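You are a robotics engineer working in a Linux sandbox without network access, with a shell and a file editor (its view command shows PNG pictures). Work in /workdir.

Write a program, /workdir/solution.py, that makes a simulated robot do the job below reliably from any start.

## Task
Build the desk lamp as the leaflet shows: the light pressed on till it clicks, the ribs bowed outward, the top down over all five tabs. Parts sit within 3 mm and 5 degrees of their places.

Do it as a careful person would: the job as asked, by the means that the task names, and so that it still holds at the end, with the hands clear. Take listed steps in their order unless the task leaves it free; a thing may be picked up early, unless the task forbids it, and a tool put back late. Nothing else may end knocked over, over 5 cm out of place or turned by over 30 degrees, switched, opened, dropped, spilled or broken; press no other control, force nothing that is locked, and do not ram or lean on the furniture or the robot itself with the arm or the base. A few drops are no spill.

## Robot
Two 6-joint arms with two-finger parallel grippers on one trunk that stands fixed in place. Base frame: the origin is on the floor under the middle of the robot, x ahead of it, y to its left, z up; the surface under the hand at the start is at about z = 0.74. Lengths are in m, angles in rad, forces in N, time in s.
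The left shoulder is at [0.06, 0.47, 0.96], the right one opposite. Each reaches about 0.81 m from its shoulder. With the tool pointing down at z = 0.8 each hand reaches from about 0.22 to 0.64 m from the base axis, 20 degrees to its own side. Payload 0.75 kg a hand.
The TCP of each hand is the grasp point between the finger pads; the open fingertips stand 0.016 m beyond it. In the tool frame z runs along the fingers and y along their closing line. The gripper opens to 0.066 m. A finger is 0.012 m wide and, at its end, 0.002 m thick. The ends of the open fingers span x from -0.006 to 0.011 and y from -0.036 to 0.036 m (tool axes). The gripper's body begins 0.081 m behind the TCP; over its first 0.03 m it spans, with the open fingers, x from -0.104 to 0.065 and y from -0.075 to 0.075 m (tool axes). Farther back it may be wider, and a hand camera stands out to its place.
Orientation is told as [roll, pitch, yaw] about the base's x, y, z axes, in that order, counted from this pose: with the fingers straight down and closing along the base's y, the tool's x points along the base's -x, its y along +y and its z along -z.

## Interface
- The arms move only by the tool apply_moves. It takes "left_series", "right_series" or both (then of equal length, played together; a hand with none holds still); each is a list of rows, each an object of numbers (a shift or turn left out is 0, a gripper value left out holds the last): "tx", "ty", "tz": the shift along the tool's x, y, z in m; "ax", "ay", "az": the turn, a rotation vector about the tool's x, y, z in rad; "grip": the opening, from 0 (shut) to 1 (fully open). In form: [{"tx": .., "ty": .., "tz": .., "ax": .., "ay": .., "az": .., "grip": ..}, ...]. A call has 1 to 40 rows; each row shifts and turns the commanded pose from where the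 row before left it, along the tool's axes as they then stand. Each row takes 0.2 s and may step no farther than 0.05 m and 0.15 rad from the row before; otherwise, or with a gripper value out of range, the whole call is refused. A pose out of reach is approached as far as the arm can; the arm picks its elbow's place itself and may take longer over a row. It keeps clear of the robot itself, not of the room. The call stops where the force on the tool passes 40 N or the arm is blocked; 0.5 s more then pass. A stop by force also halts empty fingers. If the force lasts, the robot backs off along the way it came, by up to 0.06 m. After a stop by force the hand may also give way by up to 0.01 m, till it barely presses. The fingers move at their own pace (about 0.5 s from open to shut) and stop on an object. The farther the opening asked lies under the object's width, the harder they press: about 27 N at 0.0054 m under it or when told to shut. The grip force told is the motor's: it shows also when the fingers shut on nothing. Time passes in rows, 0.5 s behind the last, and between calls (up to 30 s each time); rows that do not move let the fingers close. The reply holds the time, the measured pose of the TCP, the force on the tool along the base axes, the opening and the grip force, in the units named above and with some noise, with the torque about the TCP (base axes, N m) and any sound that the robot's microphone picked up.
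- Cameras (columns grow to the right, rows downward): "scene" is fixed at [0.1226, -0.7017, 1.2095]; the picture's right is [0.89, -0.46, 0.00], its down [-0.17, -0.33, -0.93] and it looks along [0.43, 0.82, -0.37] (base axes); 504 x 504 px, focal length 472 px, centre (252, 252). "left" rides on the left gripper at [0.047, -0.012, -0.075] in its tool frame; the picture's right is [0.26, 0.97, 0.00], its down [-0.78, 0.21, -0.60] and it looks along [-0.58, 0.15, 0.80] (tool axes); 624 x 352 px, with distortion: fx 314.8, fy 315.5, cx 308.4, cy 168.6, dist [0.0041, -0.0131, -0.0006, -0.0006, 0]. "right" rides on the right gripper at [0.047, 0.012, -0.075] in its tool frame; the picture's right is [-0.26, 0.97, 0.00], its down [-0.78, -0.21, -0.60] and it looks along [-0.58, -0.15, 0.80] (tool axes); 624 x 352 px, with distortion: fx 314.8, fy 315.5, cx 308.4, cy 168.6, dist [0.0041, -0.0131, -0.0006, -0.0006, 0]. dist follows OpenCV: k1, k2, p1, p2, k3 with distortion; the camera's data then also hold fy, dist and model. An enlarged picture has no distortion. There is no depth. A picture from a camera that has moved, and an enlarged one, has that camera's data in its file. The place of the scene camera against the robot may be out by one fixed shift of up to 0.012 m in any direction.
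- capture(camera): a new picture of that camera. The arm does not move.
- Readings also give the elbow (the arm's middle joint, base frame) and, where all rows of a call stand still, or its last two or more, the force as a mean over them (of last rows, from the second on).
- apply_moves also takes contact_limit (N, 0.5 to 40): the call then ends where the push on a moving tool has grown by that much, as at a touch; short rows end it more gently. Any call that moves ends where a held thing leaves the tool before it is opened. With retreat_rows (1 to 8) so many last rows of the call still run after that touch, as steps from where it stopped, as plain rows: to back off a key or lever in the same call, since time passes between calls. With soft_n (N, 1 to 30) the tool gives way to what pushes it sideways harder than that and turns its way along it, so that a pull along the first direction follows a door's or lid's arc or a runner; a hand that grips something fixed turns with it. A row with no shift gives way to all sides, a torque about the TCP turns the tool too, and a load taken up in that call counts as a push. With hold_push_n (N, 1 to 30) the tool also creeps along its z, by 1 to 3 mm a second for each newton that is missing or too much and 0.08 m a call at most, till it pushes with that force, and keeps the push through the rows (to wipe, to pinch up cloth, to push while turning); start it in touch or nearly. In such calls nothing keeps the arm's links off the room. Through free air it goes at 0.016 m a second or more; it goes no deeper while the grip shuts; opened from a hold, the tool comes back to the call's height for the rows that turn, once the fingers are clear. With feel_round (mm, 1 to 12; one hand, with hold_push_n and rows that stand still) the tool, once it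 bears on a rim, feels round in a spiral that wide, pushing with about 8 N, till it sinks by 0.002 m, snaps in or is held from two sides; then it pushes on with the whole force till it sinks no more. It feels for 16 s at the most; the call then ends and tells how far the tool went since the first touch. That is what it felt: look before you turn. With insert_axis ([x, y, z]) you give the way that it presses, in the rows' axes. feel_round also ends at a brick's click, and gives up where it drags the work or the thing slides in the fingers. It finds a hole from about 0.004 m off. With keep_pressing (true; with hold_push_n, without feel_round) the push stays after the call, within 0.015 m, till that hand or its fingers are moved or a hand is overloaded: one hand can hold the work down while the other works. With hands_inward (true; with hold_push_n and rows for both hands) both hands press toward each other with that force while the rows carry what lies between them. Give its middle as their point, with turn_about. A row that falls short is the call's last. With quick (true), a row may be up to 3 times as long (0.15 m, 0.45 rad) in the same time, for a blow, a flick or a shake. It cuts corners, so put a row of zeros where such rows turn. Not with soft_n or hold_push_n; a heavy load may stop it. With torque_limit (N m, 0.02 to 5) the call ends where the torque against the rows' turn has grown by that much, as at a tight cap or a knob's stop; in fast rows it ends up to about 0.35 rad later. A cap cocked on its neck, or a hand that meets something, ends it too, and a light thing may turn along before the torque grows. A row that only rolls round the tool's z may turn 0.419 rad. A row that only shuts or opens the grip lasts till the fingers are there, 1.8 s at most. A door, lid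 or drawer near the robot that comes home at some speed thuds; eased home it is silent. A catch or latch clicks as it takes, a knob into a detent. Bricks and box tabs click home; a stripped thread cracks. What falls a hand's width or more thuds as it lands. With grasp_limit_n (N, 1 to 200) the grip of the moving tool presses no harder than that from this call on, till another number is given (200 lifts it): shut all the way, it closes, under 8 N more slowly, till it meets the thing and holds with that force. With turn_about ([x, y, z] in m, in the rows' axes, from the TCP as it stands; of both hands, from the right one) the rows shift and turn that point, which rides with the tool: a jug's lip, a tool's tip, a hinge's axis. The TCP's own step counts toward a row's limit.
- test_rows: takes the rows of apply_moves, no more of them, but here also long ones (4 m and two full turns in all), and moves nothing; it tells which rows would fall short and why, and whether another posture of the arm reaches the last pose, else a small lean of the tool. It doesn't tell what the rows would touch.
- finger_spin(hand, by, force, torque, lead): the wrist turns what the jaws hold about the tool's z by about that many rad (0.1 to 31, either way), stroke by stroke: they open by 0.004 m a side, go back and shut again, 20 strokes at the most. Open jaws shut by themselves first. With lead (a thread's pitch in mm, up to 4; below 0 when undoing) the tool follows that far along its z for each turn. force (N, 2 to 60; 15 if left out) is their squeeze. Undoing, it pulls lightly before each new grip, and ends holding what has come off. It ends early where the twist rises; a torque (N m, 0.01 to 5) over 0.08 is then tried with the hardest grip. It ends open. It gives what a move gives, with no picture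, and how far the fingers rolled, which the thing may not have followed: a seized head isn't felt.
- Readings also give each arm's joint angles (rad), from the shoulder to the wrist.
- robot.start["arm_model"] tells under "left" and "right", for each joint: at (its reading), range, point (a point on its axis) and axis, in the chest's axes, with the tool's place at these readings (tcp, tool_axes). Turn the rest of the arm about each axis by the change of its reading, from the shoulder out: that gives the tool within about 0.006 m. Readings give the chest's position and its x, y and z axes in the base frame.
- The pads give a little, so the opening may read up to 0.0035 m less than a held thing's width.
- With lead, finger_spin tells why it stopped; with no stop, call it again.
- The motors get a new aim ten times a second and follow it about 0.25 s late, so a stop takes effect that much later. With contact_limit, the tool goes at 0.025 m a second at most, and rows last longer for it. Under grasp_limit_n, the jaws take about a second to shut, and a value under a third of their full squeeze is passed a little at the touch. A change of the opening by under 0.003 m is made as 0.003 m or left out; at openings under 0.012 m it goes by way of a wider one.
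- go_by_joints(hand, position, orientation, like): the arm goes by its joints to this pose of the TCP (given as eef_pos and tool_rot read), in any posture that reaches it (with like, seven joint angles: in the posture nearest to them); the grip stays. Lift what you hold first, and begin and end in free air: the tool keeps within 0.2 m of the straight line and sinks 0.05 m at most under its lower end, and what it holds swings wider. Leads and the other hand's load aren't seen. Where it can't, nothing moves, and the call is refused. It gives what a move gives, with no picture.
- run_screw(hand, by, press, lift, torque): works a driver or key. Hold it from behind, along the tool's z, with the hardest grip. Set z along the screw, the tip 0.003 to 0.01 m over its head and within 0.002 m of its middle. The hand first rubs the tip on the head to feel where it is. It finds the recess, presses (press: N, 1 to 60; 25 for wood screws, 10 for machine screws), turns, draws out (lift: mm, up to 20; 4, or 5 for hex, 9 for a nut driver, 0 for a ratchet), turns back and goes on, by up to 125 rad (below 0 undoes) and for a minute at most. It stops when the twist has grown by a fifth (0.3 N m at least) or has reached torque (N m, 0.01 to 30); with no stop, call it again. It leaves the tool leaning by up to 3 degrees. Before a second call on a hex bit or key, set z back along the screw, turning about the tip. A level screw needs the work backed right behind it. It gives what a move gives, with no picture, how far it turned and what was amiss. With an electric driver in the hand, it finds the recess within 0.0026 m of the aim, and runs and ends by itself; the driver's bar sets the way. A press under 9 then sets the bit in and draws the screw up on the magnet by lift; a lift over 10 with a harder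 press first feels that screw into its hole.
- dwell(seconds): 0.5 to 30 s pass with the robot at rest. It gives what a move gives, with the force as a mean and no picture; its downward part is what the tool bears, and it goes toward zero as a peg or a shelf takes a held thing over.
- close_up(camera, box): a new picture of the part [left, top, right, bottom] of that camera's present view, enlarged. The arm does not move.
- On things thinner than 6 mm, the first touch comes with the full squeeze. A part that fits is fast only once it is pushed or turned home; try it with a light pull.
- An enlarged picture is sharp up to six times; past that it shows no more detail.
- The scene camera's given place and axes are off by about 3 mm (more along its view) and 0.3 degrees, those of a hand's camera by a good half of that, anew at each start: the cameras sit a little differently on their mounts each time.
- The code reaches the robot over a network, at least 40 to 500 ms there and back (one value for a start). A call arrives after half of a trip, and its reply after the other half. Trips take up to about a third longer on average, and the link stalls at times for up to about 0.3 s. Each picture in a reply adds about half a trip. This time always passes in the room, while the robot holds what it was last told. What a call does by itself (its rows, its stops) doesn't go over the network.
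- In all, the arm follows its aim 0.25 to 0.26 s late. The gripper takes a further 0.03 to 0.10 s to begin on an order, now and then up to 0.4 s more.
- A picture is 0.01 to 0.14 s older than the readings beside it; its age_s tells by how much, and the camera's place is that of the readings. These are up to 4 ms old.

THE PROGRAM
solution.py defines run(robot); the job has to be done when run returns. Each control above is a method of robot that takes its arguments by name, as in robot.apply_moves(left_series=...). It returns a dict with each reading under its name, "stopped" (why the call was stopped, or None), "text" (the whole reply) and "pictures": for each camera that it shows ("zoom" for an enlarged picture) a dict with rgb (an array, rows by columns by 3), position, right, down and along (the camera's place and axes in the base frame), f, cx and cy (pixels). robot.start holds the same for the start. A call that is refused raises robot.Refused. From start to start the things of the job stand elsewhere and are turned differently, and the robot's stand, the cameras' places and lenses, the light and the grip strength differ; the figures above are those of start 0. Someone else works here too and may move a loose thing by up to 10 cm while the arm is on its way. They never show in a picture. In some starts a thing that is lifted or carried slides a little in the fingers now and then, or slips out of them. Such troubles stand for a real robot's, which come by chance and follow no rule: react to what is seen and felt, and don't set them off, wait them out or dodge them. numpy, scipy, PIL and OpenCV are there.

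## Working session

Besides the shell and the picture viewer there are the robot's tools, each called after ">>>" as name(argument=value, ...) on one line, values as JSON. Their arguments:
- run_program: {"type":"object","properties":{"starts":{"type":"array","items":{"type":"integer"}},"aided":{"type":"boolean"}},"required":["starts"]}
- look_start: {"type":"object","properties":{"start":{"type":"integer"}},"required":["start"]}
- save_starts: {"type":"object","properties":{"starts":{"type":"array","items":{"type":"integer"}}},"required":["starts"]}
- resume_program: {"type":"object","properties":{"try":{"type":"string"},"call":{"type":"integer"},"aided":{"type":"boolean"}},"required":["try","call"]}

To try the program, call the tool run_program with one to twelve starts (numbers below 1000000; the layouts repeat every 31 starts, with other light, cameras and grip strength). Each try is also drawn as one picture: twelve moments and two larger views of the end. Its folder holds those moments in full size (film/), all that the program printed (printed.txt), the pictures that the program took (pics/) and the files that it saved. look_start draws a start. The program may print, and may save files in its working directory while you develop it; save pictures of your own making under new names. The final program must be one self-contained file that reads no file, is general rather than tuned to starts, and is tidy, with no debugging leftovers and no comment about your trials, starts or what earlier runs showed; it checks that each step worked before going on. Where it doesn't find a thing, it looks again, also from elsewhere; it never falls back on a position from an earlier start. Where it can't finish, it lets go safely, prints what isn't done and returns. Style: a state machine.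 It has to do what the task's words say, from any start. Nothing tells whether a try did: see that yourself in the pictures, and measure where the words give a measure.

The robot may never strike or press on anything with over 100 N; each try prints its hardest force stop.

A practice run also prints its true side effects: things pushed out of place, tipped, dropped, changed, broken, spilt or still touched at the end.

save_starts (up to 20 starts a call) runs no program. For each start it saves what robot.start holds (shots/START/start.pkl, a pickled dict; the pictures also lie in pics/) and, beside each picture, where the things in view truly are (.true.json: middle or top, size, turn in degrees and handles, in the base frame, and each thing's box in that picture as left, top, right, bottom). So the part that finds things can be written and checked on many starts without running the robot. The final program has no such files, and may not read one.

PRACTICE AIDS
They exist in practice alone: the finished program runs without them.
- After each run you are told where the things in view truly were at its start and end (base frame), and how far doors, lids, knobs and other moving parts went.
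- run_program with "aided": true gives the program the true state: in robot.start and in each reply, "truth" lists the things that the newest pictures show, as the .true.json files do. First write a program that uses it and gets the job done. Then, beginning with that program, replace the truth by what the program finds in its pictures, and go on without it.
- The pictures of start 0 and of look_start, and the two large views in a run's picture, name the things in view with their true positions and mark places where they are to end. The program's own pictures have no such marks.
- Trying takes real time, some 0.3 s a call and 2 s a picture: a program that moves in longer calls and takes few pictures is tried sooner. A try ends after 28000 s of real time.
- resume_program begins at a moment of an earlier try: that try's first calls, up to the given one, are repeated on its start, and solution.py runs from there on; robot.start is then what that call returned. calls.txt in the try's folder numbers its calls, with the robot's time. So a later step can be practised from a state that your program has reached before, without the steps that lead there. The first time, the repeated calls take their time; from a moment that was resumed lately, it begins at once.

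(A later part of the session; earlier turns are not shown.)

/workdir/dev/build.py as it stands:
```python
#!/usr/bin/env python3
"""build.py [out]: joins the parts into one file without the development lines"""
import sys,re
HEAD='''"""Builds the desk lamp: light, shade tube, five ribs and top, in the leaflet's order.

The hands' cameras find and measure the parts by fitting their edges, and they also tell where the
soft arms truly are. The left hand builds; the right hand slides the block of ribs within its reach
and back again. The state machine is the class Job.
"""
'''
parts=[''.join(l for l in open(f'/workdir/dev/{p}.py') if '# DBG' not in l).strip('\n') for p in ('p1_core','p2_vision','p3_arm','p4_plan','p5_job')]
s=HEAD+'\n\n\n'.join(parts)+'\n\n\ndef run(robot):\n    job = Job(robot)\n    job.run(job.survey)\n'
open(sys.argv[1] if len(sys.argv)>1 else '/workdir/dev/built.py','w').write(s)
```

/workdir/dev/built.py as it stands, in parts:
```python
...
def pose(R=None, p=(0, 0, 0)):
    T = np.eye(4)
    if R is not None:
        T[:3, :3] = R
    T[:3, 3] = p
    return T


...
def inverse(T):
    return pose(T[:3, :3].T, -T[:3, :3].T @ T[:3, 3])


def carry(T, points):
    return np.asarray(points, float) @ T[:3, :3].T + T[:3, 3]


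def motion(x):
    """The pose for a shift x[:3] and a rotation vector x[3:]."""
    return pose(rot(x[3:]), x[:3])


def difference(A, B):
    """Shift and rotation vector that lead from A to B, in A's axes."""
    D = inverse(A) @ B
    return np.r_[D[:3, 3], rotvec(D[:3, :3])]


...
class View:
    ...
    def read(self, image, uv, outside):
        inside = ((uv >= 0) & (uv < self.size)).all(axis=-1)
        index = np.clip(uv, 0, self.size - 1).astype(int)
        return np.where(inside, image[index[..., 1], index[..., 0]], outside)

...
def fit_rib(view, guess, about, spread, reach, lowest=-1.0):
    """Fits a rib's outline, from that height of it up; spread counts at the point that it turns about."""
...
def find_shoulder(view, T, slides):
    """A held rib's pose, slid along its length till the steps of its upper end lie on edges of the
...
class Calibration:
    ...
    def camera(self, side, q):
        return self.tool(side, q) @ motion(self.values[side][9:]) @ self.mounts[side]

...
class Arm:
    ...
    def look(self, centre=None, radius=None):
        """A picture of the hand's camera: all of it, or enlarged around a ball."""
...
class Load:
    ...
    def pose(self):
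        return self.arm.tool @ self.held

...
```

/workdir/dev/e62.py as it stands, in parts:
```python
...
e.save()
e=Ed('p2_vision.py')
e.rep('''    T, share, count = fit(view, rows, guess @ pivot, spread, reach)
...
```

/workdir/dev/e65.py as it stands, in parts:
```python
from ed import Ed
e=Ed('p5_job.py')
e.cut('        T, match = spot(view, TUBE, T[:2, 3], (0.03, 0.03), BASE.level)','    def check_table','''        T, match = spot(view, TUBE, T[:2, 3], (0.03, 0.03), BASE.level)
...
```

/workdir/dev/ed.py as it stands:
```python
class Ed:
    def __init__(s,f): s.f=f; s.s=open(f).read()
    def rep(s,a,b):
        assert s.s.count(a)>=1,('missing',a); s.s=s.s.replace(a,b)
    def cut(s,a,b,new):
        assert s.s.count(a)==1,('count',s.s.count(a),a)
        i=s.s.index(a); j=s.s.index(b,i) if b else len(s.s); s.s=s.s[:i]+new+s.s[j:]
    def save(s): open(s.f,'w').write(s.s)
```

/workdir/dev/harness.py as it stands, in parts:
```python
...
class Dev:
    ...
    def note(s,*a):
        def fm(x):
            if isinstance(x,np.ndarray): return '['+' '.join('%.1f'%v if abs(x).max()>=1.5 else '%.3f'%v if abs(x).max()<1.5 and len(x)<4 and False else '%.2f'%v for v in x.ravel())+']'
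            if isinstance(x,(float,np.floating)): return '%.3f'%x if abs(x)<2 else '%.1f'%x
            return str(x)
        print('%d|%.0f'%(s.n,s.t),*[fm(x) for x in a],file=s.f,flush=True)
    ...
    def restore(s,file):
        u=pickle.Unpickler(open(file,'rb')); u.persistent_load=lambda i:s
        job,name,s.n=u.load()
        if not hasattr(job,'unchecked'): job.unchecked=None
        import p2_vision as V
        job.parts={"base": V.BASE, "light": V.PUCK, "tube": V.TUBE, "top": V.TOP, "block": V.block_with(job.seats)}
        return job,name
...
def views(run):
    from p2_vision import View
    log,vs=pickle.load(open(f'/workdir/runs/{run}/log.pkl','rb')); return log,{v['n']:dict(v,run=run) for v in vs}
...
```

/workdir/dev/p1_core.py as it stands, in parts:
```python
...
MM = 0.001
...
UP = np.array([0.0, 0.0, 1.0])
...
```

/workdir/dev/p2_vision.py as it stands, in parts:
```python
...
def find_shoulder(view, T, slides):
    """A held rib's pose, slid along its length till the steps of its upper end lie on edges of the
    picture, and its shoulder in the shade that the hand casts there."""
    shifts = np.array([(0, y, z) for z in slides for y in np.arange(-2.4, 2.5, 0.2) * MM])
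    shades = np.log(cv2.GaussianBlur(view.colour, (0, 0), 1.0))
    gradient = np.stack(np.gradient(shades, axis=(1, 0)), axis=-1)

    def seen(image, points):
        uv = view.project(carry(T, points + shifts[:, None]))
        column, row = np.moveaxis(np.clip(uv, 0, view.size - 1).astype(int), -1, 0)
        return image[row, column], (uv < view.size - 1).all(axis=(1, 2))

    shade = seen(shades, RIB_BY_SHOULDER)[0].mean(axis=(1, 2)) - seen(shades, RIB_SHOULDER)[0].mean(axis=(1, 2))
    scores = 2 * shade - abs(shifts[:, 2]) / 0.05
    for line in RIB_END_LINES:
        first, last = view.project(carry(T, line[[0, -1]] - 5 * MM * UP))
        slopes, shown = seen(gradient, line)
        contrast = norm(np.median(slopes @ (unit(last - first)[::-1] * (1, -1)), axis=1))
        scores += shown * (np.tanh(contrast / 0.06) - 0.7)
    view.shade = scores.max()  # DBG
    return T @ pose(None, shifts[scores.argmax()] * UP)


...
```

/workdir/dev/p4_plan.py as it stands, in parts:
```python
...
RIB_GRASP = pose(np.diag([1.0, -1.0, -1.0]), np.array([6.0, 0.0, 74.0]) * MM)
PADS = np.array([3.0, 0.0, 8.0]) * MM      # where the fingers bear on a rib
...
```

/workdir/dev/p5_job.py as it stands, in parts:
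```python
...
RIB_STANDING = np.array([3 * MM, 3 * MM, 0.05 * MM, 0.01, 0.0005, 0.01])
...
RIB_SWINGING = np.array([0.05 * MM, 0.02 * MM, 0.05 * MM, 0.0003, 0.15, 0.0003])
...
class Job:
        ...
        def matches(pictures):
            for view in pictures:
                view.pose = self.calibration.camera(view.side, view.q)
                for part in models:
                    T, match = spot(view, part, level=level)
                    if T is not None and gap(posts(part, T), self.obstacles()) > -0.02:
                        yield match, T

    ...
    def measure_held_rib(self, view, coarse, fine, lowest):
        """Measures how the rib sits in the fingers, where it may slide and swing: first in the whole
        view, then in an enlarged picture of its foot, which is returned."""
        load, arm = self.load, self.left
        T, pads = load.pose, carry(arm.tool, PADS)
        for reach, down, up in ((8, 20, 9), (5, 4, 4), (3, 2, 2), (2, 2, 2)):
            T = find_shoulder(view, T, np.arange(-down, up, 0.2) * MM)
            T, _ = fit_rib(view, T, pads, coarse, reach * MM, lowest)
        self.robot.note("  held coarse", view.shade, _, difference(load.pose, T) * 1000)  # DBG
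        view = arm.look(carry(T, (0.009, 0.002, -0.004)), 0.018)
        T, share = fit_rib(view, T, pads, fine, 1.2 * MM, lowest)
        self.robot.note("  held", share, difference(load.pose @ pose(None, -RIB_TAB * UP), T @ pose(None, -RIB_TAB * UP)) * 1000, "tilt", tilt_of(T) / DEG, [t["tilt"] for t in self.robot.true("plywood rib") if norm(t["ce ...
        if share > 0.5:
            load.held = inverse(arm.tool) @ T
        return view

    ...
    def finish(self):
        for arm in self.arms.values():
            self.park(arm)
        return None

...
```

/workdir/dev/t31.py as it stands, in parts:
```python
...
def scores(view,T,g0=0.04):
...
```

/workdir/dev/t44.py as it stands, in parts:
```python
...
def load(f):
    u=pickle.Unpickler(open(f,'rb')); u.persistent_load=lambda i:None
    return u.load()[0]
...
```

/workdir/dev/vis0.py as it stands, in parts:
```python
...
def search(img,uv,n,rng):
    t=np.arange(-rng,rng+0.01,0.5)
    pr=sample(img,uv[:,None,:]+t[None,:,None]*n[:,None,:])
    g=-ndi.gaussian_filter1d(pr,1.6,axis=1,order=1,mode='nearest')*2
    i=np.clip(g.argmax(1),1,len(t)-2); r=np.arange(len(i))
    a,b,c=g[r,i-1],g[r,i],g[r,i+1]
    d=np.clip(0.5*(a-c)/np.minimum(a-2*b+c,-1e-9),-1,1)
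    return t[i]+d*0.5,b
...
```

```bash
cd /workdir/dev; cat > t54.py <<'E'
import pickle,harness,time,sys
from p5_job import *
from multiprocessing import Pool
np.set_printoptions(precision=2,suppress=True,linewidth=170)
cases=pickle.load(open('cases52.pkl','rb'))
def one(view,T,pads):
    for reach, span in ((8, 3), (5, 3), (3, 2), (2, 2)):
        T = find_shoulder(view, T, np.arange(-span, span, 0.2) * MM)
        T, share = fit_rib(view, T, pads, RIB_SWINGING, reach * MM, -RIB_TAB-MM)
    return T,share,view.shade
def old(view,T,pads):
    for reach, down, up in ((8, 20, 9), (5, 4, 4), (3, 2, 2), (2, 2, 2)):
        T = find_shoulder(view, T, np.arange(-down, up, 0.2) * MM)
        T, share = fit_rib(view, T, pads, RIB_SWINGING, reach * MM, -RIB_TAB-MM)
    return T,share,view.shade
def work(c):
    d,tool,held=c
    view=harness.view(d); T0=tool@held; pads=carry(tool,PADS); pv=pose(None,carry(inverse(T0),pads)); out=[]
    for sl in (None,0,-6,-12,-18,6):
        t=time.time(); T,share,shade=old(view,T0,pads) if sl is None else one(view,T0@pose(None,sl*MM*UP),pads)
        x=difference(T0@pv,T@pv); out.append((share,shade,x[0]*1000,x[2]*1000,x[4],time.time()-t))
    return d['run'],d['n'],np.array(out)
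if __name__=='__main__':
    cv2.setNumThreads(1)
    with Pool(2) as p: res=p.map(work,cases)
    pickle.dump(res,open('res54.pkl','wb'))
E
OMP_NUM_THREADS=1 timeout 570 python3 t54.py; cat > t55.py <<'E'
import pickle,numpy as np
np.set_printoptions(precision=2,suppress=True,linewidth=170)
res=pickle.load(open('res54.pkl','rb')); gaps=[]
for run,n,o in res:
    sc=o[:,0]*5+o[:,1]; k=1+sc[1:].argmax()
    other=[sc[j] for j in range(1,6) if abs(o[j,3]-o[k,3])>2]
    gaps.append(sc[k]-max(other) if other else 9)
    if abs(o[k,3]-o[0,3])>0.8 or gaps[-1]<1.2 or sc[k]<5: print(run,n,k,'gap %.1f'%gaps[-1]); print(o[:,:5])
print(np.percentile(gaps,[0,1,5,25,50]),np.mean([o[1:,5].sum() for _,_,o in res]))
E
python3 t55.py
```

```text
053_start105 281 1 gap 0.6
[[  0.78   1.96   0.03  -0.38   0.  ]
 [  0.78   1.96   0.03  -0.38   0.  ]
 [  0.77   1.37   0.04  -3.74   0.02]
 [  0.17  -0.21  -1.   -15.97   0.06]
 [  0.17  -0.21  -1.   -15.97   0.06]
 [  0.75  -0.12  -0.17   2.97  -0.02]]
053_start77 289 5 gap 0.8
[[  0.62   2.83   0.02   0.39  -0.  ]
 [  0.62   2.83   0.02   0.39  -0.  ]
 [  0.72   1.65   0.01  -3.4    0.02]
 [  0.5   -0.5   -0.56 -11.58   0.05]
 [  0.39  -0.46  -0.89 -14.77   0.06]
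 [  0.65   2.84   0.01   0.39  -0.  ]]
053_start80 293 1 gap 4.0
[[  0.37   2.6    0.03   0.02   0.  ]
 [  0.37   2.6    0.03   0.02   0.  ]
 [  0.35   2.4    0.04   0.02   0.  ]
 [  0.08  -0.85  -0.48  -9.79   0.05]
 [  0.05   0.19  -1.22 -18.36   0.07]
 [  0.34   2.25  -0.01   0.21  -0.  ]]
053_start80 302 5 gap 2.3
[[  0.32   2.46   0.04   0.21   0.04]
 [  0.32   2.46   0.04   0.21   0.04]
 [  0.34   2.47   0.05   0.22   0.04]
 [  0.14   1.2   -1.95 -19.1    0.1 ]
 [  0.14   1.19  -1.95 -19.1    0.1 ]
 [  0.35   2.48   0.01   0.2    0.04]]
053_start80 310 2 gap 1.2
[[  0.48   2.89   0.11   0.82   0.09]
 [  0.48   2.89   0.12   0.82   0.09]
 [  0.48   2.98   0.13   0.82   0.09]
 [  0.14  -0.27  -1.52 -12.1    0.13]
 [  0.09   3.77  10.07 -15.16  -0.59]
 [  0.49   2.77   0.1    0.81   0.09]]
053_start80 340 2 gap 4.2
[[  0.54   1.41  -0.01  -0.39  -0.  ]
 [  0.54   1.41  -0.01  -0.39  -0.  ]
 [  0.57   1.53   0.03   0.22  -0.01]
 [  0.17  -0.67  -1.14 -17.76   0.07]
 [  0.16  -0.78  -1.   -16.37   0.06]
 [  0.53   1.26  -0.03  -0.4   -0.  ]]
053_start80 431 5 gap 4.1
[[  0.56   2.18   0.05   0.2    0.  ]
 [  0.56   2.18   0.05   0.2    0.  ]
 [  0.57   2.1    0.06   0.01   0.  ]
 [  0.17  -0.06  -1.04 -16.56   0.06]
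 [  0.15   0.14  -1.28 -18.75   0.07]
 [  0.56   2.19   0.01   0.2   -0.  ]]
057_start64 297 5 gap 0.2
[[  0.15   2.     0.39   6.39   0.06]
 [  0.11  -0.31   0.12  -2.81  -0.05]
 [  0.26   1.16   0.51 -10.19  -0.05]
 [  0.26   1.22   0.5   -9.99  -0.05]
 [  0.11   0.26   2.12 -23.3   -0.09]
 [  0.15   2.     0.39   6.39   0.06]]
057_start64 313 2 gap 0.0
[[  0.61   1.71  -0.24   0.96  -0.27]
 [  0.61   1.71  -0.24   0.96  -0.27]
 [  0.55   2.     1.14  -4.67  -0.23]
 [  0.42   2.13   3.53 -17.03  -0.2 ]
 [  0.44   2.18   3.5  -16.84  -0.2 ]
 [  0.56   1.63  -0.24   0.97  -0.26]]
057_start65 350 2 gap 2.6
[[  0.76   1.07   0.06   0.02   0.  ]
 [  0.76   1.07   0.06   0.02   0.  ]
 [  0.78   1.1    0.06   0.03   0.  ]
 [  0.12  -0.33  -0.99 -16.57   0.06]
 [  0.11  -0.33  -0.9  -15.57   0.06]
 [  0.39   0.46  -0.63   9.97  -0.06]]
057_start67 249 1 gap 1.0
[[  0.87   3.4    0.03  -3.44  -0.03]
 [  0.87   3.4    0.03  -3.44  -0.03]
 [  0.84   2.53   0.16  -6.77  -0.01]
 [  0.54   0.83  -0.07 -11.78   0.01]
 [  0.4    1.35  -0.71 -19.77   0.04]
 [  0.17   2.01  -0.96   8.54  -0.11]]
057_start68 341 1 gap 0.8
[[  0.74   1.73   0.08  -2.57  -0.01]
 [  0.74   1.73   0.08  -2.57  -0.01]
 [  0.72   1.71   0.08  -2.57  -0.01]
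 [  0.12  -0.38  -1.02 -19.77   0.05]
 [  0.12  -0.38  -1.02 -19.77   0.05]
 [  0.75   0.83  -0.08   0.58  -0.03]]
057_start71 283 1 gap 1.1
[[  0.8    1.68   0.02   0.02  -0.  ]
 [  0.8    1.68   0.02   0.02  -0.  ]
 [  0.76   0.77   0.01  -3.77   0.02]
 [  0.39  -0.53  -0.53 -11.17   0.05]
 [  0.28  -0.03  -0.98 -15.76   0.06]
 [  0.81   1.56   0.     0.61  -0.  ]]
058_start83 291 1 gap 1.0
[[  0.61   2.84   0.09  -3.2   -0.03]
 [  0.61   2.84   0.09  -3.2   -0.03]
 [  0.5    2.39   0.17  -6.57  -0.02]
 [  0.25   1.47  -0.04 -11.39   0.  ]
 [  0.14   1.66  -0.76 -21.19   0.04]
 [  0.38   2.41  -0.95   8.74  -0.11]]
058_start85 235 2 gap 4.7
[[  0.2    0.68  -0.4    3.17  -0.13]
 [  0.17   0.89  -0.24   1.98  -0.12]
 [  0.84   2.83   0.43  -9.64  -0.05]
 [  0.82   2.84   0.43  -9.64  -0.05]
 [  0.43   0.14   0.16 -22.58  -0.01]
 [  0.2    0.68  -0.4    3.17  -0.13]]
058_start86 313 1 gap 0.8
[[  0.76   2.98  -0.01  -2.62  -0.01]
 [  0.76   2.98  -0.01  -2.62  -0.01]
 [  0.69   2.51   0.06  -6.17   0.  ]
 [  0.47   0.2   -0.19 -10.39   0.02]
 [  0.36   1.32  -0.87 -18.77   0.05]
 [  0.17   1.4   -0.79   9.16  -0.09]]
058_start86 384 5 gap 4.5
[[  0.73   1.11   0.04   0.61  -0.  ]
 [  0.73   1.11   0.04   0.61  -0.  ]
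 [  0.7    1.03   0.07   0.01   0.  ]
 [  0.29  -1.03  -1.12 -17.36   0.06]
 [  0.19  -0.59  -1.64 -21.93   0.07]
 [  0.71   1.36   0.01   0.4   -0.  ]]
058_start87 262 1 gap 0.7
[[  0.81   2.77  -0.04   0.38  -0.  ]
 [  0.81   2.77  -0.04   0.38  -0.  ]
 [  0.83   1.99   0.05  -1.78   0.01]
 [  0.36   1.4   -0.96 -15.76   0.06]
 [  0.38   1.47  -0.94 -15.56   0.06]
 [  0.81   2.61  -0.05   0.17  -0.  ]]
058_start88 262 1 gap 1.0
[[  0.65   2.23   0.04  -2.21  -0.02]
 [  0.65   2.23   0.04  -2.21  -0.02]
 [  0.65   1.2    0.06  -5.57  -0.  ]
 [  0.61   1.4    0.04  -5.58  -0.  ]
 [  0.36   0.13  -0.89 -18.77   0.05]
 [  0.23   1.26  -0.86   9.36  -0.09]]
058_start91 211 1 gap 3.4
[[  0.52   2.33  -0.02   0.01  -0.  ]
 [  0.52   2.33  -0.02   0.01  -0.  ]
 [  0.51   2.29   0.01  -0.18  -0.  ]
 [  0.1    1.02  -1.05 -15.36   0.07]
 [  0.12   0.71  -1.1  -15.76   0.07]
 [  0.52   2.28  -0.03   0.    -0.  ]]
058_start91 359 1 gap 3.6
[[  0.55   2.23   0.02   0.63   0.01]
 [  0.55   2.23   0.02   0.63   0.01]
 [  0.55   1.97   0.04   0.83   0.01]
 [  0.14   0.24  -1.18 -16.56   0.07]
 [  0.12   0.81  -1.71 -21.53   0.08]
 [  0.53   2.27   0.01   0.42   0.01]]
058_start93 388 5 gap 4.1
[[  0.73   1.13   0.09   0.23   0.04]
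 [  0.73   1.13   0.09   0.23   0.04]
 [  0.38  -2.08  -0.17  -3.78   0.06]
 [  0.19  -0.21  -1.64 -16.71   0.1 ]
 [  0.19  -0.21  -1.63 -16.71   0.1 ]
 [  0.7    1.27   0.06   0.21   0.04]]
[0.04 0.67 1.2  2.64 3.99] 1.8704048180679895
```

```bash
cd /workdir/dev; python3 - <<'E'
s=open('t54.py').read()
s=s.replace('''        T, share = fit_rib(view, T, pads, RIB_SWINGING, reach * MM, -RIB_TAB-MM)
    return T,share,view.shade
def old''','''        T, share = fit_rib(view, T, pads, RIB_SWINGING, reach * MM, -RIB_TAB-MM)
    _, s2 = fit_rib(view, T, pads, RIB_HANGING, 2 * MM, -RIB_TAB-MM); view.s2=s2
    return T,share,view.shade
def old''').replace("x[4],time.time()-t))","x[4],time.time()-t,getattr(view,'s2',0)))").replace("for sl in (None,0,","for sl in (0,").replace('res54','res54b')
open('t54b.py','w').write(s)
E
OMP_NUM_THREADS=1 timeout 570 python3 t54b.py; cat > t55.py <<'E'
import pickle,numpy as np
np.set_printoptions(precision=2,suppress=True,linewidth=170)
res=pickle.load(open('res54b.pkl','rb')); ref=[o[(o[:,0]*5+o[:,1]-np.maximum(0.2*o[:,3],-0.03*o[:,3])).argmax(),3] for _,_,o in res]
for col,w,up,down in ((0,5,.2,.03),(6,5,.2,.03),(0,3,.2,.03),(6,3,.2,.03),(0,8,.2,.05),(6,8,.2,.05),(0,5,.2,.08),(6,5,.2,.08)):
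    gaps=[];odd=[]
    for (run,n,o),z in zip(res,ref):
        sc=o[:,col]*w+o[:,1]-np.maximum(up*o[:,3],-down*o[:,3])
        good=abs(o[:,3]-z)<1.5
        gaps.append(sc[good].max()-sc[~good].max() if (~good).any() else 9)
        if gaps[-1]<0.7: odd.append((run[4:],n,round(gaps[-1],1)))
    print(col,w,up,down,np.percentile(gaps,[0,1,5,25,50]),odd)
for run,n,o in res:
    if n in(297,313) and '64' in run: print(o)
E
python3 t55.py
```

```text
0 5 0.2 0.03 [0.09 0.75 1.44 3.   4.53] [('start64', 313, np.float64(0.1)), ('start87', 262, np.float64(0.7))]
6 5 0.2 0.03 [-0.37  0.5   1.15  2.13  2.7 ] [('start64', 297, np.float64(-0.4)), ('start64', 313, np.float64(0.2)), ('start71', 283, np.float64(0.6)), ('start83', 291, np.float64(0.5))]
0 3 0.2 0.03 [0.2  0.69 1.26 2.85 3.88] [('start80', 310, np.float64(0.7)), ('start64', 297, np.float64(0.5)), ('start64', 313, np.float64(0.2))]
6 3 0.2 0.03 [-0.14  0.59  1.11  2.16  2.71] [('start64', 297, np.float64(-0.1)), ('start64', 313, np.float64(0.2)), ('start83', 291, np.float64(0.5))]
0 8 0.2 0.05 [-0.15  0.75  1.66  3.25  5.48] [('start64', 313, np.float64(-0.2)), ('start87', 262, np.float64(0.7))]
6 8 0.2 0.05 [-0.91  0.4   1.25  2.35  2.96] [('start64', 297, np.float64(-0.9)), ('start64', 313, np.float64(0.1)), ('start71', 283, np.float64(0.4)), ('start83', 291, np.float64(0.5))]
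0 5 0.2 0.08 [-0.14  0.77  1.56  3.11  4.99] [('start64', 297, np.float64(0.3)), ('start64', 313, np.float64(-0.1))]
6 5 0.2 0.08 [-0.87  0.67  1.32  2.57  3.31] [('start64', 297, np.float64(-0.9)), ('start64', 313, np.float64(0.0)), ('start83', 291, np.float64(0.6))]
[[  0.11  -0.31   0.12  -2.81  -0.05   0.37   0.51]
 [  0.26   1.16   0.51 -10.19  -0.05   0.38   0.51]
 [  0.26   1.22   0.5   -9.99  -0.05   0.38   0.51]
 [  0.11   0.26   2.12 -23.3   -0.09   0.39   0.53]
 [  0.15   2.     0.39   6.39   0.06   0.38   0.62]]
[[  0.61   1.71  -0.24   0.96  -0.27   0.37   0.82]
 [  0.55   2.     1.14  -4.67  -0.23   0.38   0.8 ]
 [  0.42   2.13   3.53 -17.03  -0.2    0.37   0.79]
 [  0.44   2.18   3.5  -16.84  -0.2    0.39   0.79]
 [  0.56   1.63  -0.24   0.97  -0.26   0.37   0.81]]
```

```bash
cd /workdir/dev; cp p2_vision.py p2_old.py; cat > e66.py <<'E'
from ed import Ed
e=Ed('p2_vision.py')
e.rep('''    """A held rib's pose, slid along its length till the steps of its upper end lie on edges of the
    picture, and its shoulder in the shade that the hand casts there."""''','''    """A held rib's pose, slid along its length till the steps of its upper end lie on edges of the
    picture, and its shoulder in the shade that the hand casts there; and how well that matches."""''')
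e.rep('''    view.shade = scores.max()  # DBG
    return T @ pose(None, shifts[scores.argmax()] * UP)
''','''    return T @ pose(None, shifts[scores.argmax()] * UP), scores.max()


def find_held_rib(view, guess, pads, spread, lowest):
    """A held rib's pose in a whole view. It may have slid far between the pads, down sooner than up."""
    results = []
    for slide in (0, -6, -12, -18, 6):
        T = guess @ pose(None, slide * MM * UP)
        for reach, span in ((8, 3), (5, 3), (3, 2), (2, 2)):
            T, match = find_shoulder(view, T, np.arange(-span, span, 0.2) * MM)
            T, share = fit_rib(view, T, pads, spread, reach * MM, lowest)
        up = (carry(inverse(guess), pads) - carry(inverse(T), pads))[2] / MM
        results.append((match + 5 * share - max(-0.03 * up, 0.4 * (up - 3)), T))
    view.shade = np.array([r[0] for r in results])  # DBG
    return max(results, key=lambda result: result[0])[1]
''')
e.save()
e=Ed('p5_job.py')
e.cut('        T, pads = load.pose, carry(arm.tool, PADS)\n','        view = arm.look(carry(T, (0.009','''        pads = carry(arm.tool, PADS)
        T = find_held_rib(view, load.pose, pads, coarse, lowest)
        self.robot.note("  held coarse", view.shade, difference(load.pose, T) * 1000)  # DBG
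''')
e.save()
E
python3 e66.py; cat > t56.py <<'E'
import glob,re,pickle,harness,time
from p5_job import *
from multiprocessing import Pool
np.set_printoptions(precision=2,suppress=True,linewidth=170)
def work(d):
    cv2.setNumThreads(1)
    run=d.split('/')[-1]; log,vs=harness.views(run); L=open(d+'/notes.txt').read().split('\n'); out=[]
    dev=harness.Dev.__new__(harness.Dev); job,_=harness.Dev.restore(dev,sorted(glob.glob(d+'/ck_*finish.pkl'))[-1])
    for a,b in zip(L,L[1:]):
        if '   before' in a and 'held coarse' in b:
            x=np.array(re.search(r'\[(.*)\]',a)[1].split(),float)/1000; was=np.array(re.search(r'\[(.*)\]',b)[1].split(),float); v=vs[int(b.split('|')[0])]
            view=harness.view(v); tool=job.calibration.tool('left',v['q'])
            view.pose=job.calibration.camera('left',v['q'])
            T0=tool@inverse(RIB_GRASP@motion([x[0],0,x[2],0,x[4],0]))
            T=find_held_rib(view,T0,carry(tool,PADS),RIB_STANDING,MM); now=difference(T0,T)*1000
            out.append((run,v['n'],was,now,view.shade))
    return out
if __name__=='__main__':
    with Pool(2) as p: res=sum(p.map(work,sorted(glob.glob('/workdir/runs/05[378]_start*'))),[])
    dz=np.array([r[3][2]-r[2][2] for r in res]); print(len(res),np.percentile(abs(dz),[50,90,99,100]),np.percentile([r[3][2] for r in res],[0,5,50,95,100]))
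    for r in res:
        if abs(r[3][2]-r[2][2])>0.8: print(*r)
E
OMP_NUM_THREADS=1 timeout 570 python3 t56.py
```

```text
180 [0.2  0.4  0.6  0.61] [-2.4 -1.2  0.2  1.2  2.4]
```

```bash
cd /workdir/dev; cat cfg.json; ./build.py; python3 lint.py; wc -l built.py; cat /workdir/solution.py; ls /workdir/runs | tail -5
```

```text
{"resume": {}}137 5 1888
1888 built.py
import sys; sys.path.insert(0,'/workdir/dev')
import harness, p5_job
def run(robot): harness.main(robot,p5_job.Job)
058_start90
058_start91
058_start92
058_start93
058_start94
```

>>> run_program(starts=[95,96,97,98,99,100,101,102,103,104,110,111])

```text
start 95: the program ran to its end; ended at 689 s after 390 calls; force stops 0; side effects: none; picture: runs/059_start95/film.png
truly, at the start (base frame, m): lamp base middle [0.503, 0.165, 0.756], turned 63.0 degrees; shade tube middle [0.634, 0.378, 0.795], turned -87.0 degrees; plywood rib middle [0.519, -0.062, 0.816], turned -174.0 degrees; plywood rib middle [0.524, -0.107, 0.816], turned -174.0 degrees; plywood rib middle [0.528, -0.153, 0.816], turned -174.0 degrees; plywood rib middle [0.533, -0.199, 0.816], turned -174.0 degrees; plywood rib middle [0.537, -0.245, 0.816], turned -174.0 degrees; lamp top middle [0.416, 0.473, 0.753], turned -96.0 degrees; puck light middle [0.355, 0.092, 0.753], turned -85.0 degrees
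truly, at the end (base frame, m): lamp base middle [0.461, 0.295, 0.756], turned 44.0 degrees; shade tube middle [0.461, 0.295, 0.82], turned -84.0 degrees; plywood rib middle [0.499, 0.256, 0.82], turned -46.0 degrees; plywood rib middle [0.436, 0.247, 0.82], turned -118.0 degrees; plywood rib middle [0.407, 0.305, 0.82], turned 170.0 degrees; plywood rib middle [0.454, 0.349, 0.82], turned 98.0 degrees; plywood rib middle [0.511, 0.319, 0.82], turned 26.0 degrees; lamp top middle [0.462, 0.295, 0.892], turned -100.0 degrees
The lamp is built.

start 96: the program ran to its end; ended at 1142 s after 542 calls; force stops 1, the hardest at 46 N; side effects: none; picture: runs/059_start96/film.png
truly, at the start (base frame, m): lamp base middle [0.416, 0.034, 0.756], turned 138.0 degrees; shade tube middle [0.576, 0.037, 0.795], turned -25.0 degrees; plywood rib middle [0.398, -0.123, 0.816], turned -169.0 degrees; plywood rib middle [0.407, -0.168, 0.816], turned -169.0 degrees; plywood rib middle [0.416, -0.213, 0.816], turned -169.0 degrees; plywood rib middle [0.425, -0.258, 0.816], turned -169.0 degrees; plywood rib middle [0.434, -0.303, 0.816], turned -169.0 degrees; lamp top middle [0.674, 0.299, 0.753], turned 114.0 degrees; puck light middle [0.487, 0.238, 0.753], turned 58.0 degrees; slotted block middle [0.422, -0.212, 0.75], turned -79.0 degrees
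truly, at the end (base frame, m): lamp base middle [0.42, 0.254, 0.756], turned 154.0 degrees; shade tube middle [0.42, 0.255, 0.82], turned -17.0 degrees; plywood rib middle [0.43, 0.2, 0.82], turned -80.0 degrees; plywood rib middle [0.372, 0.228, 0.82], turned -152.0 degrees; plywood rib middle [0.38, 0.292, 0.82], turned 136.0 degrees; plywood rib middle [0.444, 0.304, 0.82], turned 65.0 degrees; plywood rib middle [0.474, 0.247, 0.82], turned -8.0 degrees; lamp top middle [0.42, 0.254, 0.892], turned 10.0 degrees; slotted block middle [0.422, -0.207, 0.75], turned -78.0 degrees
fetch_block: the fingers missed the block
take_rib: the rib is not where it was
take_rib: the left arm fell short: stopped in row 9 (left hand): the force on the tool passed its limit at 46 N (the readings are from after the stop); the commanded pose is now the measured one
The lamp is built.

start 97: the program ran to its end; ended at 677 s after 401 calls; force stops 0; side effects: none; picture: runs/059_start97/film.png
truly, at the start (base frame, m): lamp base middle [0.586, 0.119, 0.756], turned -97.0 degrees; shade tube middle [0.339, 0.233, 0.795], turned 1.0 degrees; plywood rib middle [0.404, 0.058, 0.816], turned 167.0 degrees; plywood rib middle [0.393, 0.013, 0.816], turned 167.0 degrees; plywood rib middle [0.383, -0.032, 0.816], turned 167.0 degrees; plywood rib middle [0.372, -0.077, 0.816], turned 167.0 degrees; plywood rib middle [0.362, -0.121, 0.816], turned 167.0 degrees; lamp top middle [0.589, 0.347, 0.753], turned -100.0 degrees; puck light middle [0.448, 0.148, 0.753], turned -143.0 degrees; slotted block middle [0.389, -0.033, 0.75], turned -103.0 degrees
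truly, at the end (base frame, m): lamp base middle [0.442, 0.288, 0.756], turned -104.0 degrees; shade tube middle [0.442, 0.288, 0.82], turned 16.0 degrees; plywood rib middle [0.477, 0.246, 0.82], turned -50.0 degrees; plywood rib middle [0.413, 0.242, 0.82], turned -122.0 degrees; plywood rib middle [0.389, 0.302, 0.82], turned 166.0 degrees; plywood rib middle [0.438, 0.343, 0.82], turned 94.0 degrees; plywood rib middle [0.493, 0.309, 0.82], turned 22.0 degrees; lamp top middle [0.442, 0.288, 0.892], turned -176.0 degrees
The lamp is built.

start 98: the program ran to its end; ended at 885 s after 489 calls; force stops 0; side effects: none; picture: runs/059_start98/film.png
truly, at the start (base frame, m): lamp base middle [0.579, 0.13, 0.756], turned -130.0 degrees; shade tube middle [0.413, 0.049, 0.795], turned -73.0 degrees; plywood rib middle [0.3, -0.053, 0.816], turned -146.0 degrees; plywood rib middle [0.325, -0.091, 0.816], turned -146.0 degrees; plywood rib middle [0.351, -0.13, 0.816], turned -146.0 degrees; plywood rib middle [0.377, -0.168, 0.816], turned -146.0 degrees; plywood rib middle [0.403, -0.206, 0.816], turned -146.0 degrees; lamp top middle [0.457, 0.501, 0.753], turned -91.0 degrees; puck light middle [0.328, 0.218, 0.753], turned 13.0 degrees; slotted block middle [0.357, -0.126, 0.75], turned -56.0 degrees
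truly, at the end (base frame, m): lamp base middle [0.446, 0.275, 0.756], turned -135.0 degrees; shade tube middle [0.446, 0.275, 0.82], turned -49.0 degrees; plywood rib middle [0.397, 0.25, 0.82], turned -153.0 degrees; plywood rib middle [0.407, 0.314, 0.82], turned 135.0 degrees; plywood rib middle [0.471, 0.324, 0.82], turned 63.0 degrees; plywood rib middle [0.5, 0.267, 0.82], turned -9.0 degrees; lamp top middle [0.446, 0.275, 0.892], turned -135.0 degrees; slotted block middle [0.355, -0.126, 0.75], turned -55.0 degrees
press_light: the base is not where it was
The lamp is built.

start 99: the program ran to its end; ended at 506 s after 276 calls; force stops 0; side effects: none; picture: runs/059_start99/film.png
truly, at the start (base frame, m): lamp base middle [0.619, 0.098, 0.756], turned 81.0 degrees; shade tube middle [0.385, 0.279, 0.795], turned -164.0 degrees; plywood rib middle [0.42, 0.1, 0.816], turned 148.0 degrees; plywood rib middle [0.396, 0.061, 0.816], turned 148.0 degrees; plywood rib middle [0.372, 0.021, 0.816], turned 148.0 degrees; plywood rib middle [0.348, -0.018, 0.816], turned 148.0 degrees; plywood rib middle [0.323, -0.057, 0.816], turned 148.0 degrees; lamp top middle [0.591, 0.644, 0.753], turned 50.0 degrees; puck light middle [0.271, 0.311, 0.753], turned -42.0 degrees; slotted block middle [0.378, 0.018, 0.75], turned -122.0 degrees
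truly, at the end (base frame, m): lamp base middle [0.538, 0.074, 0.756], turned 78.0 degrees; shade tube middle [0.385, 0.279, 0.795], turned -164.0 degrees; plywood rib middle [0.42, 0.1, 0.816], turned 148.0 degrees; plywood rib middle [0.396, 0.061, 0.816], turned 148.0 degrees; plywood rib middle [0.372, 0.021, 0.816], turned 148.0 degrees; plywood rib middle [0.348, -0.018, 0.816], turned 148.0 degrees; plywood rib middle [0.323, -0.057, 0.816], turned 148.0 degrees; lamp top middle [0.591, 0.644, 0.753], turned 50.0 degrees; puck light middle [0.271, 0.311, 0.753], turned -42.0 degrees; slotted block middle [0.378, 0.018, 0.75], turned -122.0 degrees
place_base: the base is not where it was
place_base: there is no room for the base
place_base: there is no room for the base
place_base: there is no room for the base
place_base: there is no room for the base
place_base: there is no room for the base
place_base: there is no room for the base
place_base: there is no room for the base
place_base: there is no room for the base
Not done: the light is not on the lamp, the tube is not on the lamp, the top is not on the lamp, 5 of the ribs are not in the base

start 100: the program ran to its end; ended at 856 s after 460 calls; force stops 0; side effects: none; picture: runs/059_start100/film.png
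truly, at the start (base frame, m): lamp base middle [0.483, 0.012, 0.756], turned -84.0 degrees; shade tube middle [0.329, 0.025, 0.795], turned 179.0 degrees; plywood rib middle [0.512, -0.118, 0.816], turned -167.0 degrees; plywood rib middle [0.523, -0.162, 0.816], turned -167.0 degrees; plywood rib middle [0.533, -0.207, 0.816], turned -167.0 degrees; plywood rib middle [0.544, -0.252, 0.816], turned -167.0 degrees; plywood rib middle [0.554, -0.297, 0.816], turned -167.0 degrees; lamp top middle [0.405, 0.184, 0.753], turned -2.0 degrees; puck light middle [0.557, 0.141, 0.753], turned -127.0 degrees; slotted block middle [0.54, -0.206, 0.75], turned -77.0 degrees
truly, at the end (base frame, m): lamp base middle [0.376, 0.289, 0.756], turned -106.0 degrees; shade tube middle [0.376, 0.29, 0.82], turned -152.0 degrees; plywood rib middle [0.411, 0.246, 0.82], turned -51.0 degrees; plywood rib middle [0.346, 0.243, 0.82], turned -124.0 degrees; plywood rib middle [0.323, 0.304, 0.82], turned 165.0 degrees; plywood rib middle [0.427, 0.309, 0.82], turned 21.0 degrees; lamp top middle [0.377, 0.289, 0.892], turned 39.0 degrees; slotted block middle [0.539, -0.199, 0.75], turned -76.0 degrees
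set_round: the left arm fell short: stopped in row 5 (left hand): the held thing left the tool; the commanded pose is now the measured one
The lamp is built.

start 101: the program ran to its end; ended at 889 s after 514 calls; force stops 0; side effects: none; picture: runs/059_start101/film.png
truly, at the start (base frame, m): lamp base middle [0.407, -0.032, 0.756], turned -63.0 degrees; shade tube middle [0.353, 0.183, 0.795], turned -128.0 degrees; plywood rib middle [0.56, -0.181, 0.816], turned 175.0 degrees; plywood rib middle [0.556, -0.227, 0.816], turned 175.0 degrees; plywood rib middle [0.553, -0.273, 0.816], turned 175.0 degrees; plywood rib middle [0.549, -0.318, 0.816], turned 175.0 degrees; plywood rib middle [0.545, -0.364, 0.816], turned 175.0 degrees; lamp top middle [0.509, 0.365, 0.753], turned 125.0 degrees; puck light middle [0.464, 0.155, 0.753], turned -118.0 degrees; slotted block middle [0.559, -0.273, 0.75], turned -95.0 degrees; leaflet middle [0.761, 0.048, 0.873], turned -95.0 degrees
truly, at the end (base frame, m): lamp base middle [0.432, 0.237, 0.756], turned -68.0 degrees; shade tube middle [0.433, 0.237, 0.82], turned -114.0 degrees; plywood rib middle [0.436, 0.183, 0.82], turned -87.0 degrees; plywood rib middle [0.381, 0.217, 0.82], turned -158.0 degrees; plywood rib middle [0.398, 0.279, 0.82], turned 129.0 degrees; plywood rib middle [0.462, 0.283, 0.82], turned 58.0 degrees; plywood rib middle [0.486, 0.224, 0.82], turned -14.0 degrees; lamp top middle [0.433, 0.237, 0.892], turned 3.0 degrees; slotted block middle [0.559, -0.27, 0.75], turned -94.0 degrees
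press_light: the base is not where it was
The lamp is built.

start 102: the program ran to its end; ended at 830 s after 445 calls; force stops 0; side effects: none; picture: runs/059_start102/film.png
truly, at the start (base frame, m): lamp base middle [0.594, 0.043, 0.756], turned -177.0 degrees; shade tube middle [0.472, 0.28, 0.795], turned 5.0 degrees; plywood rib middle [0.555, -0.095, 0.816], turned 177.0 degrees; plywood rib middle [0.552, -0.141, 0.816], turned 177.0 degrees; plywood rib middle [0.55, -0.186, 0.816], turned 177.0 degrees; plywood rib middle [0.547, -0.232, 0.816], turned 177.0 degrees; plywood rib middle [0.545, -0.278, 0.816], turned 177.0 degrees; lamp top middle [0.504, 0.479, 0.753], turned -94.0 degrees; puck light middle [0.377, 0.031, 0.753], turned 63.0 degrees; slotted block middle [0.557, -0.187, 0.75], turned -93.0 degrees
truly, at the end (base frame, m): lamp base middle [0.459, 0.32, 0.756], turned 180.0 degrees; shade tube middle [0.459, 0.32, 0.82], turned 12.0 degrees; plywood rib middle [0.492, 0.276, 0.82], turned -54.0 degrees; plywood rib middle [0.427, 0.276, 0.82], turned -126.0 degrees; plywood rib middle [0.407, 0.337, 0.82], turned 162.0 degrees; plywood rib middle [0.459, 0.375, 0.82], turned 90.0 degrees; plywood rib middle [0.511, 0.337, 0.82], turned 18.0 degrees; lamp top middle [0.46, 0.32, 0.892], turned -108.0 degrees
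place_base: the base is not where it was
The lamp is built.

start 103: the program ran to its end; ended at 698 s after 415 calls; force stops 0; side effects: none; picture: runs/059_start103/film.png
truly, at the start (base frame, m): lamp base middle [0.62, 0.093, 0.756], turned -130.0 degrees; shade tube middle [0.449, 0.012, 0.795], turned 98.0 degrees; plywood rib middle [0.509, -0.102, 0.816], turned 145.0 degrees; plywood rib middle [0.482, -0.14, 0.816], turned 145.0 degrees; plywood rib middle [0.456, -0.177, 0.816], turned 145.0 degrees; plywood rib middle [0.43, -0.215, 0.816], turned 145.0 degrees; plywood rib middle [0.403, -0.253, 0.816], turned 145.0 degrees; lamp top middle [0.422, 0.364, 0.753], turned -88.0 degrees; puck light middle [0.357, 0.179, 0.753], turned 96.0 degrees; slotted block middle [0.462, -0.181, 0.75], turned -125.0 degrees
truly, at the end (base frame, m): lamp base middle [0.381, 0.203, 0.756], turned -139.0 degrees; shade tube middle [0.38, 0.203, 0.82], turned 107.0 degrees; plywood rib middle [0.386, 0.148, 0.82], turned -85.0 degrees; plywood rib middle [0.33, 0.181, 0.82], turned -157.0 degrees; plywood rib middle [0.345, 0.244, 0.82], turned 131.0 degrees; plywood rib middle [0.409, 0.25, 0.82], turned 59.0 degrees; plywood rib middle [0.434, 0.191, 0.82], turned -13.0 degrees; lamp top middle [0.381, 0.203, 0.892], turned -139.0 degrees; slotted block middle [0.464, -0.181, 0.75], turned -124.0 degrees
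The lamp is built.

start 104: the program ran to its end; ended at 627 s after 382 calls; force stops 0; side effects: none; picture: runs/059_start104/film.png
truly, at the start (base frame, m): lamp base middle [0.561, 0.227, 0.756], turned 13.0 degrees; shade tube middle [0.522, 0.382, 0.795], turned 107.0 degrees; plywood rib middle [0.438, -0.014, 0.816], turned 176.0 degrees; plywood rib middle [0.435, -0.06, 0.816], turned 176.0 degrees; plywood rib middle [0.432, -0.106, 0.816], turned 176.0 degrees; plywood rib middle [0.428, -0.152, 0.816], turned 176.0 degrees; plywood rib middle [0.425, -0.197, 0.816], turned 176.0 degrees; lamp top middle [0.617, 0.521, 0.753], turned -34.0 degrees; puck light middle [0.338, 0.185, 0.753], turned -138.0 degrees; slotted block middle [0.438, -0.106, 0.75], turned -94.0 degrees
truly, at the end (base frame, m): lamp base middle [0.441, 0.279, 0.756], turned 17.0 degrees; shade tube middle [0.44, 0.279, 0.82], turned 93.0 degrees; plywood rib middle [0.457, 0.226, 0.82], turned -73.0 degrees; plywood rib middle [0.396, 0.247, 0.82], turned -145.0 degrees; plywood rib middle [0.397, 0.312, 0.82], turned 143.0 degrees; plywood rib middle [0.496, 0.278, 0.82], turned -1.0 degrees; lamp top middle [0.441, 0.279, 0.892], turned -127.0 degrees
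The lamp is built.

start 110: the program ran to its end; ended at 729 s after 392 calls; force stops 0; side effects: none; picture: runs/059_start110/film.png
truly, at the start (base frame, m): lamp base middle [0.421, 0.152, 0.756], turned 76.0 degrees; shade tube middle [0.396, 0.01, 0.795], turned -89.0 degrees; plywood rib middle [0.57, -0.165, 0.816], turned 166.0 degrees; plywood rib middle [0.559, -0.209, 0.816], turned 166.0 degrees; plywood rib middle [0.547, -0.254, 0.816], turned 166.0 degrees; plywood rib middle [0.536, -0.299, 0.816], turned 166.0 degrees; plywood rib middle [0.525, -0.343, 0.816], turned 166.0 degrees; lamp top middle [0.571, 0.415, 0.753], turned 66.0 degrees; puck light middle [0.593, 0.084, 0.753], turned -98.0 degrees; slotted block middle [0.554, -0.256, 0.75], turned -104.0 degrees
truly, at the end (base frame, m): lamp base middle [0.445, 0.283, 0.756], turned 86.0 degrees; shade tube middle [0.445, 0.283, 0.82], turned -135.0 degrees; plywood rib middle [0.399, 0.254, 0.82], turned -147.0 degrees; plywood rib middle [0.403, 0.318, 0.82], turned 140.0 degrees; plywood rib middle [0.465, 0.334, 0.82], turned 68.0 degrees; plywood rib middle [0.5, 0.28, 0.82], turned -4.0 degrees; lamp top middle [0.446, 0.283, 0.892], turned 15.0 degrees; slotted block middle [0.556, -0.252, 0.75], turned -103.0 degrees
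The lamp is built.

start 111: the program ran to its end; ended at 826 s after 431 calls; force stops 0; side effects: none; picture: runs/059_start111/film.png
truly, at the start (base frame, m): lamp base middle [0.537, -0.006, 0.756], turned 56.0 degrees; shade tube middle [0.344, 0.26, 0.795], turned -20.0 degrees; plywood rib middle [0.561, -0.171, 0.816], turned -172.0 degrees; plywood rib middle [0.568, -0.216, 0.816], turned -172.0 degrees; plywood rib middle [0.575, -0.262, 0.816], turned -172.0 degrees; plywood rib middle [0.582, -0.307, 0.816], turned -172.0 degrees; plywood rib middle [0.588, -0.353, 0.816], turned -172.0 degrees; lamp top middle [0.571, 0.318, 0.753], turned 35.0 degrees; puck light middle [0.423, 0.157, 0.753], turned -4.0 degrees; slotted block middle [0.582, -0.261, 0.75], turned -82.0 degrees
truly, at the end (base frame, m): lamp base middle [0.446, 0.3, 0.756], turned 38.0 degrees; shade tube middle [0.446, 0.299, 0.82], turned -8.0 degrees; plywood rib middle [0.48, 0.257, 0.82], turned -52.0 degrees; plywood rib middle [0.416, 0.254, 0.82], turned -124.0 degrees; plywood rib middle [0.394, 0.315, 0.82], turned 164.0 degrees; plywood rib middle [0.444, 0.354, 0.82], turned 92.0 degrees; plywood rib middle [0.498, 0.319, 0.82], turned 20.0 degrees; lamp top middle [0.447, 0.3, 0.892], turned -34.0 degrees; slotted block middle [0.58, -0.26, 0.75], turned -81.0 degrees
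The lamp is built.
```

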